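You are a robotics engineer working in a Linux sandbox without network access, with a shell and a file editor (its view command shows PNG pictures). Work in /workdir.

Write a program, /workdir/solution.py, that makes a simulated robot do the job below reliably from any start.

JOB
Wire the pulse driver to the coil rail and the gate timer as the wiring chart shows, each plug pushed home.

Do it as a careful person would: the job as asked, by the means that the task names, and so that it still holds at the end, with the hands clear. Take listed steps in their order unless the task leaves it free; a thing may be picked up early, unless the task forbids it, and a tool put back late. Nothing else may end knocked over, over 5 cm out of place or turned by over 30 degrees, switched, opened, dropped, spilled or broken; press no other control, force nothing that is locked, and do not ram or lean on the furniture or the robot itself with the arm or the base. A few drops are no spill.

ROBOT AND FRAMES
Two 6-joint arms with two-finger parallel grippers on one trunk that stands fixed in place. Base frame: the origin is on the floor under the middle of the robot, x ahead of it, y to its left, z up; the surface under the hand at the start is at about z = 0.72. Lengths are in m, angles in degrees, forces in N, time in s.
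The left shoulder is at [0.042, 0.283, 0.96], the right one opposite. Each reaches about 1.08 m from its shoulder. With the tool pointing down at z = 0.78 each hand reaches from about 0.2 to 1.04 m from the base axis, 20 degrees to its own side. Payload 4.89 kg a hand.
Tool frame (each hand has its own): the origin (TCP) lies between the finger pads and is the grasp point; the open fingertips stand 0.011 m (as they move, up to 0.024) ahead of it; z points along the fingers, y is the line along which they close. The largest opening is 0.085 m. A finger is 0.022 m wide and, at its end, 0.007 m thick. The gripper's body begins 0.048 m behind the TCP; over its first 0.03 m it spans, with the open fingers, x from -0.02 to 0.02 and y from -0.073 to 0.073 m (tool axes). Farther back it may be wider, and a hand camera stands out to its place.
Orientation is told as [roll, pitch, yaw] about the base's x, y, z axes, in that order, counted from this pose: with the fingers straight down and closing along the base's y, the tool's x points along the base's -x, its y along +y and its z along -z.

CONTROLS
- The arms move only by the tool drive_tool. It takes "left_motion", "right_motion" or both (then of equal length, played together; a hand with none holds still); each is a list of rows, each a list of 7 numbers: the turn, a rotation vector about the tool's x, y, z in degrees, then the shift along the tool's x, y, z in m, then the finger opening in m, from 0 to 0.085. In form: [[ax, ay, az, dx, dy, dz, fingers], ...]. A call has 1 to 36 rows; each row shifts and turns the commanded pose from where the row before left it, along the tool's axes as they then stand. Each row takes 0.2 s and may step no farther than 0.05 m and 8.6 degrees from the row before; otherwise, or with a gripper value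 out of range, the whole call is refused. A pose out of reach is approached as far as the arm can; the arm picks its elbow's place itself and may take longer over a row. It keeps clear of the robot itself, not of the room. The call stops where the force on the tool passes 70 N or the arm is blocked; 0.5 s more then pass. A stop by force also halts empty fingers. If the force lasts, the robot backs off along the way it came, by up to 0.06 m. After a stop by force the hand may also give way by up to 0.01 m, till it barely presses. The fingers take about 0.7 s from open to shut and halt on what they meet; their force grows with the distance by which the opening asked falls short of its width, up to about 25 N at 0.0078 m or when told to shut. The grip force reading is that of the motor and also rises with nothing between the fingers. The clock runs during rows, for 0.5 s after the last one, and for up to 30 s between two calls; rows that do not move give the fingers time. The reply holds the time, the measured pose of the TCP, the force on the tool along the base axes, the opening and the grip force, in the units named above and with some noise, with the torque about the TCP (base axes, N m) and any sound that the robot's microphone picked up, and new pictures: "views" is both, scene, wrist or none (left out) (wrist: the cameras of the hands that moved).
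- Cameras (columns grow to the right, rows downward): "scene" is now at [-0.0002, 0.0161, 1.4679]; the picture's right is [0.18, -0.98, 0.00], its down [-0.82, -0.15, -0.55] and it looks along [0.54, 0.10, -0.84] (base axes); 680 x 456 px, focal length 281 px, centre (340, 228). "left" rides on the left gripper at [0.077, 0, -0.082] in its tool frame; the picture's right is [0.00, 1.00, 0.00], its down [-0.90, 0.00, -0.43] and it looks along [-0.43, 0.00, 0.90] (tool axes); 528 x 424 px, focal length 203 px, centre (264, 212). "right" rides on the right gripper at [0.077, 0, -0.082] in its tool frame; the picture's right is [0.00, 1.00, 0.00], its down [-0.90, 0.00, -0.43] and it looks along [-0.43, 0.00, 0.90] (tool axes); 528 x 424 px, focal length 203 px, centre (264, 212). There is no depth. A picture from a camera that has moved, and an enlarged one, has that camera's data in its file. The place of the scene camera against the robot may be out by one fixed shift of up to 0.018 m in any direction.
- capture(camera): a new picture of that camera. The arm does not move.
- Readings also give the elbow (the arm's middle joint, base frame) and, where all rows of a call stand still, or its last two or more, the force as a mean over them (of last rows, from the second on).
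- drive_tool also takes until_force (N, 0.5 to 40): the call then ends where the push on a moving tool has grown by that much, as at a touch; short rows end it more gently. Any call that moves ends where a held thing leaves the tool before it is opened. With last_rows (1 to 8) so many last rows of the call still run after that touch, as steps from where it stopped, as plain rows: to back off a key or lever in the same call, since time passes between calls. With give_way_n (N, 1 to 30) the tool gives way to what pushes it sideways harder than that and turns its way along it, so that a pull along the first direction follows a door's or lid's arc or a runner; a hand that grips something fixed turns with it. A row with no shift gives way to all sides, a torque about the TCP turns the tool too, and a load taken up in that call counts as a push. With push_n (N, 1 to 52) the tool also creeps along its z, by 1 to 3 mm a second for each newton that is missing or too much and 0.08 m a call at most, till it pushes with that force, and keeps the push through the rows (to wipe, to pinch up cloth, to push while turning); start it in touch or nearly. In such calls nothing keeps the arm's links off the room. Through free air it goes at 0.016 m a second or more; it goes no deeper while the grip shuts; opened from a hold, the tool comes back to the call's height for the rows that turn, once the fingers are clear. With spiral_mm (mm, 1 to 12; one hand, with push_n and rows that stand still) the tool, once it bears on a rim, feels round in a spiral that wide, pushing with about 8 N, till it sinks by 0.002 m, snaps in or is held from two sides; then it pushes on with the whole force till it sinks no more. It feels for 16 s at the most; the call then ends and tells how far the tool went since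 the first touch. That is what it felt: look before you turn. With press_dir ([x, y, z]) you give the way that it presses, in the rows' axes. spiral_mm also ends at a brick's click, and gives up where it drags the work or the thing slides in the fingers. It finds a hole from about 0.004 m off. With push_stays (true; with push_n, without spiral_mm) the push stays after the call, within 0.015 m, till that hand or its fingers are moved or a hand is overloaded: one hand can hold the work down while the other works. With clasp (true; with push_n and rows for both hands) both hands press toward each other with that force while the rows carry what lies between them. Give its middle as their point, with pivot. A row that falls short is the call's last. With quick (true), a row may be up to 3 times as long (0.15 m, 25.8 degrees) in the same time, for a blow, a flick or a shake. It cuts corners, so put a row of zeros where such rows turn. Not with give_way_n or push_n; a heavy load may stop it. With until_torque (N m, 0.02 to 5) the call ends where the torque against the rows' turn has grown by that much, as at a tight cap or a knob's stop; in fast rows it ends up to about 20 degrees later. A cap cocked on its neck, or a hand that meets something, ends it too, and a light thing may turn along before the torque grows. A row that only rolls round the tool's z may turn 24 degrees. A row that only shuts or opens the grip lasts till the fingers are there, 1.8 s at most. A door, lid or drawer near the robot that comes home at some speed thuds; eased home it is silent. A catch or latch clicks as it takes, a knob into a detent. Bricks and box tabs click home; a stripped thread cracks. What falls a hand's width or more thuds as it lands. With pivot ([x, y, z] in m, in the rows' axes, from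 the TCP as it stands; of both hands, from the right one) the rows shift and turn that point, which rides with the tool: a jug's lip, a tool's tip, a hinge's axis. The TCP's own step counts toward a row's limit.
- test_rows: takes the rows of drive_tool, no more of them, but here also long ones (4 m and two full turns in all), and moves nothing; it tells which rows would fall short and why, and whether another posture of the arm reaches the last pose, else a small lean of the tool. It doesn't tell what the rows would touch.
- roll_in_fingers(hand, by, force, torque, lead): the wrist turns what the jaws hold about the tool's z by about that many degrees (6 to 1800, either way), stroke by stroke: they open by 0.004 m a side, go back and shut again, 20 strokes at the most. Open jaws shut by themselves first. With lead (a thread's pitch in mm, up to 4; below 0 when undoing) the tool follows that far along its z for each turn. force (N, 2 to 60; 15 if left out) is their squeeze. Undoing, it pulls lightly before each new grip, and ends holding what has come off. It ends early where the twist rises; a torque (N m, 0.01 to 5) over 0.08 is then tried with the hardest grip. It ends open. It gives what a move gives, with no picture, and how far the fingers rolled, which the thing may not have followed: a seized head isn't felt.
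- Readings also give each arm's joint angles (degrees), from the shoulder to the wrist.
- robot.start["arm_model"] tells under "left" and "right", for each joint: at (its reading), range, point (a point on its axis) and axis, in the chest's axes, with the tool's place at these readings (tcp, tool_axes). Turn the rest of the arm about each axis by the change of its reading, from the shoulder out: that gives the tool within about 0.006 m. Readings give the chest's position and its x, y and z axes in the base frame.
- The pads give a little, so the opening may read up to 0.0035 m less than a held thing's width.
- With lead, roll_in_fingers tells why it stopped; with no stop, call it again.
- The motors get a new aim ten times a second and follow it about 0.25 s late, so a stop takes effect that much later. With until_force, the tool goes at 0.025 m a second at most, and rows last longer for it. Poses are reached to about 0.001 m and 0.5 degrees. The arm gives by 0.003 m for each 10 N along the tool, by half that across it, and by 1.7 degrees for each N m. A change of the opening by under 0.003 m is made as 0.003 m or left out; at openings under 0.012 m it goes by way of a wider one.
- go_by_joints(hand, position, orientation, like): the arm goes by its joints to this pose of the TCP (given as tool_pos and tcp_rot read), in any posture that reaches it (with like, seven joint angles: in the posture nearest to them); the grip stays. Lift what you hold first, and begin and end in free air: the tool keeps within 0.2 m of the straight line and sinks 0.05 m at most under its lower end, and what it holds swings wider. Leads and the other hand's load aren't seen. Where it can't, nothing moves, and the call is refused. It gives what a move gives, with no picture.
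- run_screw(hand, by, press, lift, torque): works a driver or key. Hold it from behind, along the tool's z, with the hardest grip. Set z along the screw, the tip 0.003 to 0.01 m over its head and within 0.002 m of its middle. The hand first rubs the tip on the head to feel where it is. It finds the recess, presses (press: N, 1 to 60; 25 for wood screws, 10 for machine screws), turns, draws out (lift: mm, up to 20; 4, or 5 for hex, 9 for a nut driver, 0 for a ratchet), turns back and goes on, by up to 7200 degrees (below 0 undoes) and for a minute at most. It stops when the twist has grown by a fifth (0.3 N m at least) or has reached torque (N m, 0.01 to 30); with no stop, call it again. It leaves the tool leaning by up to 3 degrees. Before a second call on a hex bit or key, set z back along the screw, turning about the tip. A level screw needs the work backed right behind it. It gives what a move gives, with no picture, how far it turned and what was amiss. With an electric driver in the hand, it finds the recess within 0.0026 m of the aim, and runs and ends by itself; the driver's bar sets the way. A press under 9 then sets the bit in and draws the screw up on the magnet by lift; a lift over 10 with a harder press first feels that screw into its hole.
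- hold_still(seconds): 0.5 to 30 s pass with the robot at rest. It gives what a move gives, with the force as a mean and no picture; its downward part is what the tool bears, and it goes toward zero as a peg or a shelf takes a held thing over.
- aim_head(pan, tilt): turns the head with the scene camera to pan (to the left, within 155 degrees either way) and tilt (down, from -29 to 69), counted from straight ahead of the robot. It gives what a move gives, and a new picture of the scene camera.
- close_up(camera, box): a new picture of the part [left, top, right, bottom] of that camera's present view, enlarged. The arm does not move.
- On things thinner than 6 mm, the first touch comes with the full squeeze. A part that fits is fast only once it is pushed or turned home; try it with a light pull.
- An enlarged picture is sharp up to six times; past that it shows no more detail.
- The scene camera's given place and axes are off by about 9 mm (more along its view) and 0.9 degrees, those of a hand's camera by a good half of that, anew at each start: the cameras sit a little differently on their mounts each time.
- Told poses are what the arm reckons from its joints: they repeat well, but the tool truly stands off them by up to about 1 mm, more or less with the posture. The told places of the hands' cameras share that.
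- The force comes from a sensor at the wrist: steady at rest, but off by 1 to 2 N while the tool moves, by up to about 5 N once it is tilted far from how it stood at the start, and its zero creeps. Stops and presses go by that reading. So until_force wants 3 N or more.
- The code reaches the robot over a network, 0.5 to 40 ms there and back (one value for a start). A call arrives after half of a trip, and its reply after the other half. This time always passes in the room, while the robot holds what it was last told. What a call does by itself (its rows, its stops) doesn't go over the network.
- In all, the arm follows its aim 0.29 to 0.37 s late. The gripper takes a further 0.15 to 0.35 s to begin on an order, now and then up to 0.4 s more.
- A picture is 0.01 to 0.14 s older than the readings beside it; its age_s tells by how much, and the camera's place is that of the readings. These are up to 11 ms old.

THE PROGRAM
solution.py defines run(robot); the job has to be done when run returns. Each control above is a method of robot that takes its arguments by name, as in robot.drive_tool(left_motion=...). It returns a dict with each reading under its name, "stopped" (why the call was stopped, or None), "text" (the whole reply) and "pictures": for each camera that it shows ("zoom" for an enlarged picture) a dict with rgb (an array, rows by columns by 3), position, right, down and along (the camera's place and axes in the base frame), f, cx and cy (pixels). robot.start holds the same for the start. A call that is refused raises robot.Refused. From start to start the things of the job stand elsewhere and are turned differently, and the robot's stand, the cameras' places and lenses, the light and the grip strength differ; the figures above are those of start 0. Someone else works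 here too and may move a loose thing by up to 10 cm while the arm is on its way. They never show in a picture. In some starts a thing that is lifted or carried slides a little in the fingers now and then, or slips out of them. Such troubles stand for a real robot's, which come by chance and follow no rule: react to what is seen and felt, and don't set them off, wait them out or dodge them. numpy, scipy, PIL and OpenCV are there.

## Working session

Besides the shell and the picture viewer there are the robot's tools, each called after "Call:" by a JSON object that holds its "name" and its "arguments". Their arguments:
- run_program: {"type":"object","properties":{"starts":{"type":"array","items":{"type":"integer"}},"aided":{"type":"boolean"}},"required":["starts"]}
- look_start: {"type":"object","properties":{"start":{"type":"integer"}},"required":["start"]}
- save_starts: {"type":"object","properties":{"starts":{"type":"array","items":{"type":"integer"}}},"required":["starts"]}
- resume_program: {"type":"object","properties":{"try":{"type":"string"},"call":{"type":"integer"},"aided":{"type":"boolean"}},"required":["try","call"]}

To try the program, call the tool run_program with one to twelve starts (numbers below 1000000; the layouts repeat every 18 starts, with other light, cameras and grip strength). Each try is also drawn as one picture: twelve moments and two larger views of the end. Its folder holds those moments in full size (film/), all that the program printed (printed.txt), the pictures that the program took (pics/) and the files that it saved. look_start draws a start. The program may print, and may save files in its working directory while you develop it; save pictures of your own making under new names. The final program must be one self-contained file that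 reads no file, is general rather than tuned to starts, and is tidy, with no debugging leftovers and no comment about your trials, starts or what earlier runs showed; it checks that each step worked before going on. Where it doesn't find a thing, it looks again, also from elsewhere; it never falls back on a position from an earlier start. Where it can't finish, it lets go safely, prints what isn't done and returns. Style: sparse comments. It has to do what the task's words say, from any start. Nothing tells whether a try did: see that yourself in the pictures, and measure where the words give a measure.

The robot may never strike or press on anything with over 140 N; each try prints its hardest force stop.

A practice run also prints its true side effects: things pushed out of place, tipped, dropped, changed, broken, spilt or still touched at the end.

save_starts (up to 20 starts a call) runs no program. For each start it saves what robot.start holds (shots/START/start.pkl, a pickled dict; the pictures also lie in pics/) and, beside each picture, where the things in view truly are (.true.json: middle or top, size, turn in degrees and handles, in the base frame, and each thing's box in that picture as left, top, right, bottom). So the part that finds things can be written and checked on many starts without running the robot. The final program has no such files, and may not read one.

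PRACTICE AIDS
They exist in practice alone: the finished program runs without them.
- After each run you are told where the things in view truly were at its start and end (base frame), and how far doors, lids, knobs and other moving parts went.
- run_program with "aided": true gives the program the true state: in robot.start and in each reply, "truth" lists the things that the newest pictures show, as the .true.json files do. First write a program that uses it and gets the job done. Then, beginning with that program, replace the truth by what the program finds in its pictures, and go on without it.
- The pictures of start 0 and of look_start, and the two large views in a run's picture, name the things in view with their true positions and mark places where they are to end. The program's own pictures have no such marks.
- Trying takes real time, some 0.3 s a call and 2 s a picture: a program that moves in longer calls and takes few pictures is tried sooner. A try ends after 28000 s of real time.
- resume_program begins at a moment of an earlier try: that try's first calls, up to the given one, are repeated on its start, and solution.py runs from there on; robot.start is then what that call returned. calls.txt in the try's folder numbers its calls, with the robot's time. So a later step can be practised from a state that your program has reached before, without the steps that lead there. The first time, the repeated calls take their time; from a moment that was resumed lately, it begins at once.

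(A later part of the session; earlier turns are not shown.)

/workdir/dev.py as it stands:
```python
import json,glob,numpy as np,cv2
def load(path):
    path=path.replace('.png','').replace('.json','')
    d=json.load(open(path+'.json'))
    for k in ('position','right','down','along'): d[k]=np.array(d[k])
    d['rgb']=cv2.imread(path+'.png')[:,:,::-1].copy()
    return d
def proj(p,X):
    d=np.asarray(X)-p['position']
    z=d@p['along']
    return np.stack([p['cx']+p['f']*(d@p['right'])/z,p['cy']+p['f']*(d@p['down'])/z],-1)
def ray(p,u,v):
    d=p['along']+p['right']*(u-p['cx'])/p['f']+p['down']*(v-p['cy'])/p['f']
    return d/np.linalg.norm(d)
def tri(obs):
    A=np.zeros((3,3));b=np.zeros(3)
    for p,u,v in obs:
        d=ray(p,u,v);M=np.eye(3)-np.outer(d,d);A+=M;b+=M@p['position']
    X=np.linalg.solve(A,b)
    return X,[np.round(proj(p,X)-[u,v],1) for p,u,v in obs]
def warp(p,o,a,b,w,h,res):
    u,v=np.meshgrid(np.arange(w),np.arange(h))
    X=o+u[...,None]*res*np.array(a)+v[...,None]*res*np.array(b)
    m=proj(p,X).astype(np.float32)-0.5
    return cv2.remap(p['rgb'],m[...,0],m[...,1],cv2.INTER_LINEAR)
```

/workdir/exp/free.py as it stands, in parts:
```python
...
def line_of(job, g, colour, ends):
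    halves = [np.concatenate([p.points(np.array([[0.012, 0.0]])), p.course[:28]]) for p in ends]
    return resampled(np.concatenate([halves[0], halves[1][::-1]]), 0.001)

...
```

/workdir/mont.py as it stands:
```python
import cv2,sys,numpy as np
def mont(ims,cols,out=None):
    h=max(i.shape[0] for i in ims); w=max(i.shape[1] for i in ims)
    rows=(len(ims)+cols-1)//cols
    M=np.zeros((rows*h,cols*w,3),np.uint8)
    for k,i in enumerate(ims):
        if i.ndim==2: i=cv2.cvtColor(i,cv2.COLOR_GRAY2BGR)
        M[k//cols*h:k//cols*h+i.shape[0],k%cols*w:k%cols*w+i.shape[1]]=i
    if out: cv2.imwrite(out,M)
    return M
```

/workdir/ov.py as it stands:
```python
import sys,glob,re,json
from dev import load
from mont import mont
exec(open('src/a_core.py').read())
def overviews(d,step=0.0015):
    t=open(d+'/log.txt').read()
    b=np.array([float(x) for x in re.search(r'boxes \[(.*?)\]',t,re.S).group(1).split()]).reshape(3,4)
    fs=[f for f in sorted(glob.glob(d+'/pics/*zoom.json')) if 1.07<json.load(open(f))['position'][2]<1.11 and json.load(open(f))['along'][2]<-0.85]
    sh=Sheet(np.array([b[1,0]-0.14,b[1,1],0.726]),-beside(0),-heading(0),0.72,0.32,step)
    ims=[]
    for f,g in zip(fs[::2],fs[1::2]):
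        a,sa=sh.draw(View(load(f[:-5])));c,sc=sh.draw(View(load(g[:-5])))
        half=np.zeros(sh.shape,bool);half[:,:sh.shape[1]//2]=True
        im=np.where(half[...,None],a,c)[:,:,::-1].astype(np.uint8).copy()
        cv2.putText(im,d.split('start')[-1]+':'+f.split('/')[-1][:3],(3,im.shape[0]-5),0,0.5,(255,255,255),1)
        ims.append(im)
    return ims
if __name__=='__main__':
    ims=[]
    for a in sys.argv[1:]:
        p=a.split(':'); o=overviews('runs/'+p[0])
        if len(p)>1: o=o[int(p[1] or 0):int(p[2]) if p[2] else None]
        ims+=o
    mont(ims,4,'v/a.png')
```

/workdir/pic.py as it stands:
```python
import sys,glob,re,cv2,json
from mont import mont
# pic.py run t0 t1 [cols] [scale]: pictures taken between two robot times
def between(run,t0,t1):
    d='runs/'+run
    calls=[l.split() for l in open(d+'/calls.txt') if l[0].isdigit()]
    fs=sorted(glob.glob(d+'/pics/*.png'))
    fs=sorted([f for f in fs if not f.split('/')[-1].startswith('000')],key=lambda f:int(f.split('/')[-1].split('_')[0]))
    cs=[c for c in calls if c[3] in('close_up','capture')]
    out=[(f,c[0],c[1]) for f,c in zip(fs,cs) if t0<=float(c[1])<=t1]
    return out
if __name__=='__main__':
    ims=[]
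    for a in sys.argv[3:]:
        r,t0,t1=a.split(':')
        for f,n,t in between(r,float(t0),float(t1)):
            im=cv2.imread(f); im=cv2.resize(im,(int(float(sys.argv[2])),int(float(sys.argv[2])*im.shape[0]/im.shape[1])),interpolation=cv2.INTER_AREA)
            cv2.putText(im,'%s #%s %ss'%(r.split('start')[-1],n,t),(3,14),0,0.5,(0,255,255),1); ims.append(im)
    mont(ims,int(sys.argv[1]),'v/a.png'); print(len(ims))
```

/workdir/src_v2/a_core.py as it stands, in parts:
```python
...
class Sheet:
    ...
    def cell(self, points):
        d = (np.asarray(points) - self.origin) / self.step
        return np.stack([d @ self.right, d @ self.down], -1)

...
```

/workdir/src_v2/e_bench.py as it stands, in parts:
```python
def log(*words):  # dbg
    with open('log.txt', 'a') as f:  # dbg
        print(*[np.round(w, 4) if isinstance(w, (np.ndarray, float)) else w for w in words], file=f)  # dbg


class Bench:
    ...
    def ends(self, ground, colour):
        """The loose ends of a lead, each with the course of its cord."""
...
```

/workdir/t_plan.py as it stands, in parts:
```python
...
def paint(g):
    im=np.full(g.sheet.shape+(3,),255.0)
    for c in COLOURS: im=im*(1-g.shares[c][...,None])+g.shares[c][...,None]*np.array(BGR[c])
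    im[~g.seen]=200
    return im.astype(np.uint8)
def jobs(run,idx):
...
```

View /workdir/v/a.png

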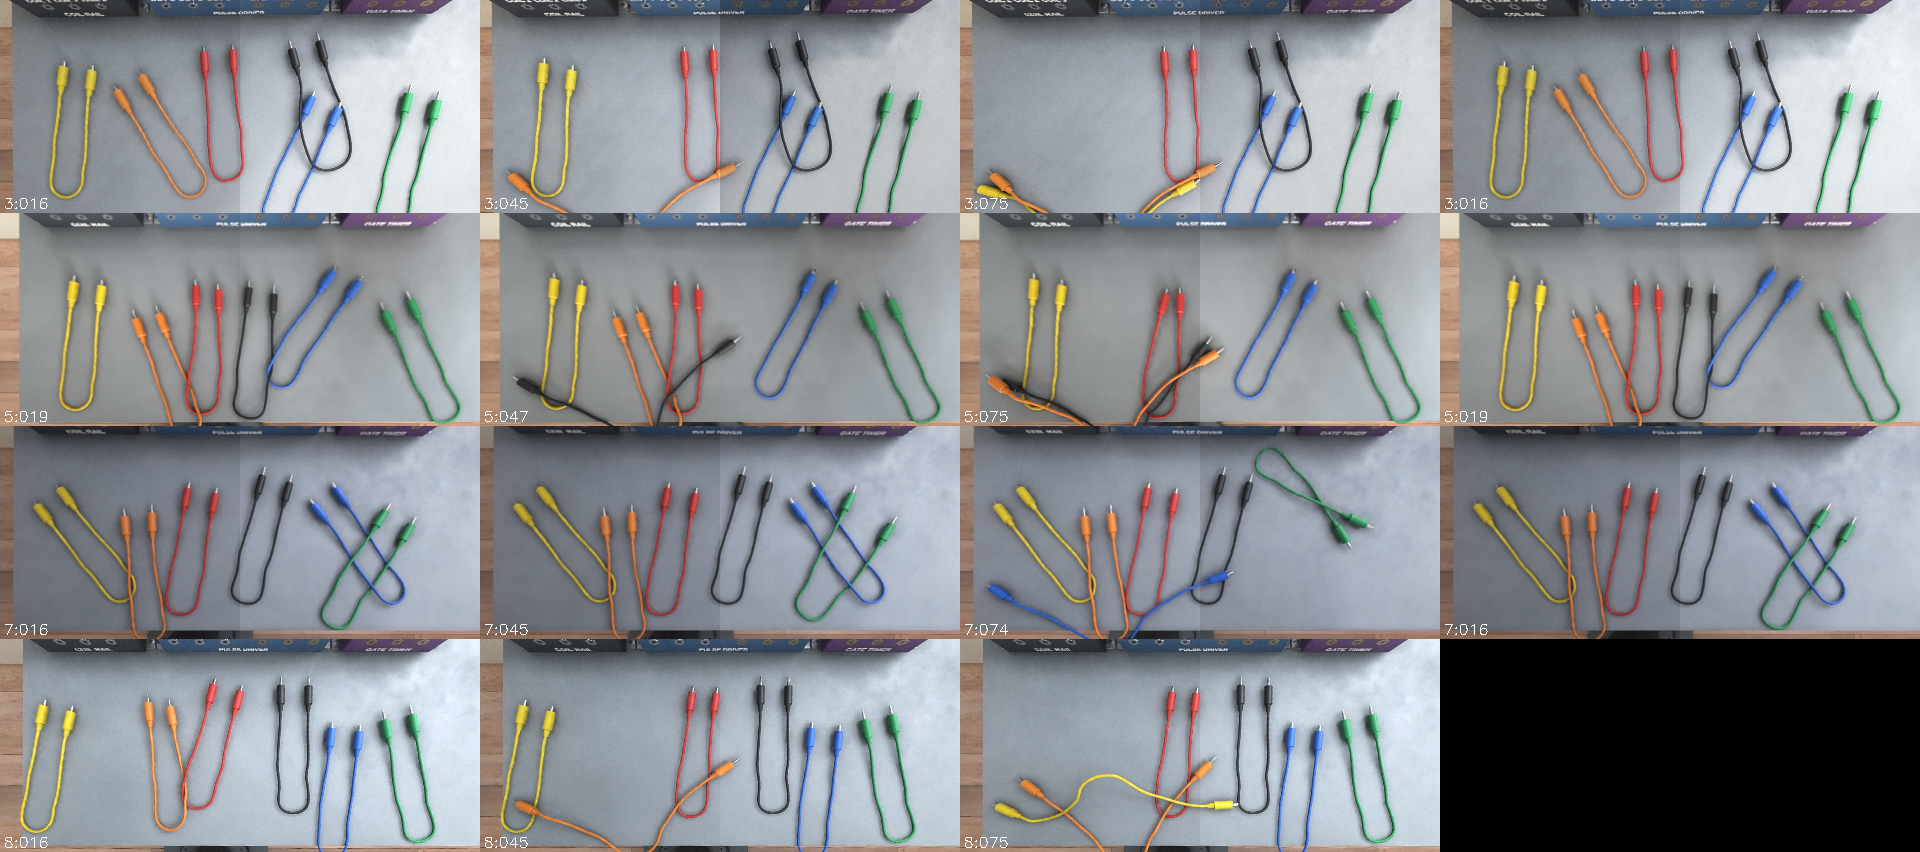

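```bash
cd /workdir; sed -n 18,30p runs/012_start7/calls.txt; grep -E 'take|shut|down' runs/012_start7/log.txt | head -3 | cut -c1-220; ls runs/012_start7/film; grep -n "70 N\|passed\|blocked" runs/011_start10/log.txt | cut -c1-330; python3 pic.py 2 680 012_start7:24:25.5 012_start7:47:48.5
```

```text
18 19.8 s drive_tool
19 21.9 s drive_tool
20 23.4 s drive_tool
21 23.4 s close_up
22 25.1 s drive_tool
23 25.2 s capture
24 26.1 s drive_tool
25 26.1 s capture
26 27.0 s drive_tool
27 27.1 s capture
28 28.0 s drive_tool
29 28.0 s capture
30 28.9 s drive_tool
  17.9 take green COIL 1 0.005 False 0.124 -0.216 -34 0.9797 | l [0.4182, -0.4057, 0.8705] [-0.1, 0.1, -34.2] [0.0, 0.0, -0.1] 0.0239 0.1 None
  21.9 down 0.0005 | l [0.3571, -0.3734, 0.7435] [0.0, 0.1, -34.2] [0.1, -0.1, 1.4] 0.0269 0.1 stopped in row 7 (left hand): the force on the tool changed by as much as was asked; the commanded pose now lies on the row's
  23.4 shut | l [0.3555, -0.3736, 0.7441] [0.0, -0.2, -33.7] [-0.2, -0.3, 0.4] 0.0124 27.9 None
00_0s.png
01_13s.png
02_25s.png
03_27s.png
04_29s.png
05_35s.png
06_46s.png
07_56s.png
08_66s.png
09_69s.png
10_80s.png
11_86s.png
117: 427.4 laid 0.211 -0.108 92 | r [0.3741, -0.1661, 0.7443] [0.3, 0.1, -87.9] [1.0, 0.5, 1.4] 0.0027 35.1 stopped in row 6 (right hand): the force on the tool passed its limit at 70 N (the readings are from after the stop); the commanded pose is now the measured one
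2
```

View /workdir/v/a.png

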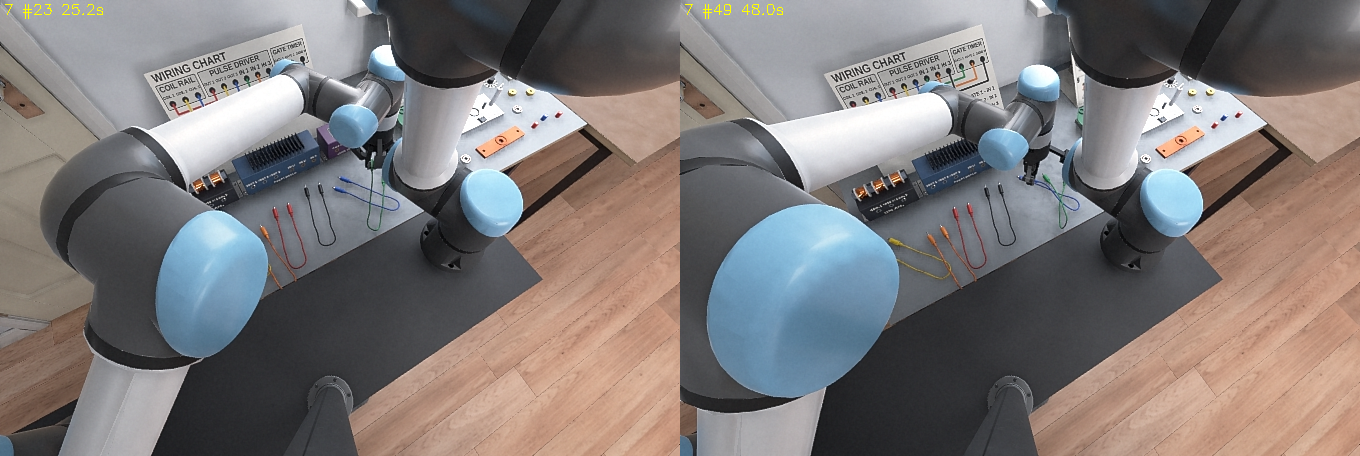

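```bash
cd /workdir; python3 - <<'E'
import json,glob,numpy as np,pickle
for r in ('012_start7','012_start5','011_start9'):
    d='runs/'+r
    print(r, open(d+'/log.txt').read().split('boxes')[1][:130].replace('\n',''))
f=sorted(glob.glob('runs/012_start7/pics/*scene.json'))
print(f[:3]); j=json.load(open(f[1])); print({k:j[k] for k in j if k!='rgb'})
R=np.array([j['right'],j['down'],j['along']]).T
for px in ((440,245),):
    ray=R@np.array([(px[0]-j['cx'])/j['f'],(px[1]-j['cy'])/j['f'],1]); p=np.array(j['position'])
    print(p+ray*(1.05-p[2])/ray[2])
s=pickle.load(open('shots/7/start.pkl','rb')); print(s['text'][:900]); print(s['arm_model']['right'])
E
```

```text
012_start7  [ 4.842e-01  6.200e-02  7.539e-01 -1.000e-04  4.842e-01 -1.599e-01  7.536e-01 -5.000e-04  4.841e-01 -3.749e-01  7.537e-01 -6.000
012_start5  [ 0.6334  0.1125  0.7538  0.0035  0.6343 -0.1094  0.7537  0.0041  0.6353 -0.3243  0.7537  0.0047] {'left': array([ 1.72096894e-0
011_start9  [ 0.6346  0.0628  0.7535  0.0014  0.6348 -0.1592  0.7538  0.0022  0.6352 -0.3742  0.7539  0.0017] {'left': array([-0.00157564,  
['runs/012_start7/pics/000_scene.json', 'runs/012_start7/pics/027_scene.json', 'runs/012_start7/pics/029_scene.json']
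{'position': [-0.0207, -0.0359, 1.4567], 'right': [-0.4813, -0.8765, 0.0], 'down': [-0.7912, 0.4345, -0.4303], 'along': [0.3772, -0.2071, -0.9027], 'f': 289.7, 'cx': 340.0, 'cy': 228.0, 'age_s': 0.038}
[ 0.05145536 -0.24809532  1.05      ]
time_s: 0.0
left_tool_pos: [0.547, 0.1222, 1.077]
left_tcp_rot: [0.0, 0.0, 0.0]
left_force: [0.0, 0.0, 0.0]
left_moment: [0.0, 0.0, 0.0]
left_width: 0.0851
left_finger_force: 0.0
left_joint angles: [17.9, 9.2, 0.0, 89.7, 98.9, 90.0, 17.9]
left_elbow: [0.1221, 0.3928, 1.38]
right_tool_pos: [0.5247, -0.4864, 1.0707]
right_tcp_rot: [0.1, 0.0, 0.0]
right_force: [0.0, 0.0, 0.0]
right_moment: [0.0, 0.0, 0.0]
right_width: 0.0851
right_finger_force: 0.1
right_joint angles: [-24.8, -4.8, 0.0, 105.2, 100.3, 90.0, -24.7]
right_elbow: [0.0309, -0.3989, 1.3831]
chest position: [-0.0, -0.0001, 0.96]
chest axes: [[1.0, 0.0004, 0.0], [-0.0004, 1.0, 0.0], [0.0, 0.0, 1.0]]
head pan, tilt: [-28.8, 64.5]
{'at': [-24.8, -4.83, 0.0, 105.2, 100.34, 89.95, -24.74], 'range': [[-170.0, 170.0], [-95.0, 112.0], [0.0, 0.0], [2.0, 164.0], [-66.0, 273.0], [-170.0, 170.0], [-175.0, 175.0]], 'point': [[0.06, -0.42, 0.0], [0.1179, -0.2947, 0.0], [0.1179, -0.2947, 0.0], [0.0305, -0.3986, 0.4235], [0.3805, -0.5604, 0.3529], [0.4338, -0.4451, 0.3529], [0.5245, -0.4869, 0.2529]], 'axis': [[0.0, 0.0, 1.0], [0.4194, 0.9078, 0.0], [0.0, 0.0, 0.0], [0.4194, 0.9078, 0.0], [-0.4194, -0.9078, 0.0], [-0.9078, 0.4194, 0.0005], [-0.0001, 0.0009, -1.0]], 'slides': [False, False, False, False, False, False, False], 'tcp': [0.5245, -0.4868, 0.1108], 'tool_axes': [[-1.0, 0.0011, 0.0001], [0.0011, 1.0, 0.0009], [-0.0001, 0.0009, -1.0]]}
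```

View /workdir/runs/012_start7/film.png

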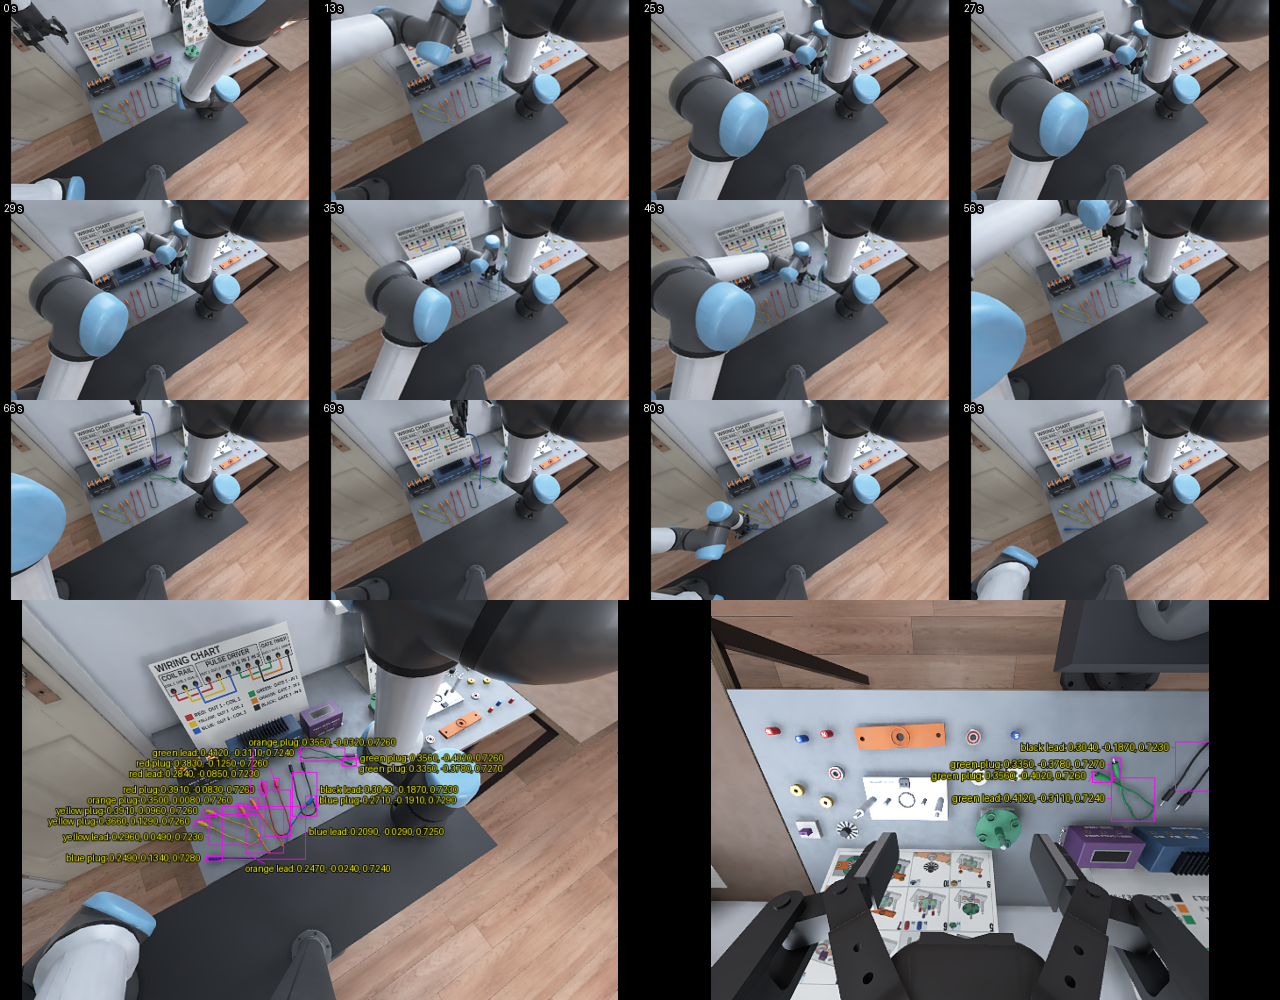

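```bash
cd /workdir; cat > t_z.py <<'E'
from t_plan import *
exec(open('exp/free.py').read().split('def run(')[0])
from ov import overviews
ims=[]
for run,i,(c,r) in (('012_start3',0,(310,125)),('010_start3',0,(310,125))):
    o=overviews('runs/'+run,0.0003)[i]
    x,y=c*5,r*5
    ims.append(cv2.copyMakeBorder(o,300,300,300,300,0)[y:y+600,x:x+600])
for j in jobs('011_start3',[0]):
    g=j.scene;im=paint(g);sh=g.sheet
    im=cv2.resize(im,None,fx=3.33,fy=3.33,interpolation=cv2.INTER_CUBIC)
    for c in('black','blue'):
        l=line_of(j,g,c,j.ends(g,c))
        cv2.polylines(im,[((sh.cell(l)+0.5)*3.33).round().astype(np.int32)],False,(255,0,255),1)
    x,y=(370+int((310-240)*1.5))*3.33,(125*1.5-20)*3.33
    ims.append(im[int(y)-300:int(y)+300,int(x)-300:int(x)+300])
mont(ims,3,'v/a.png')
E
python3 t_z.py
```

```text
front [0.     0.3035]
```

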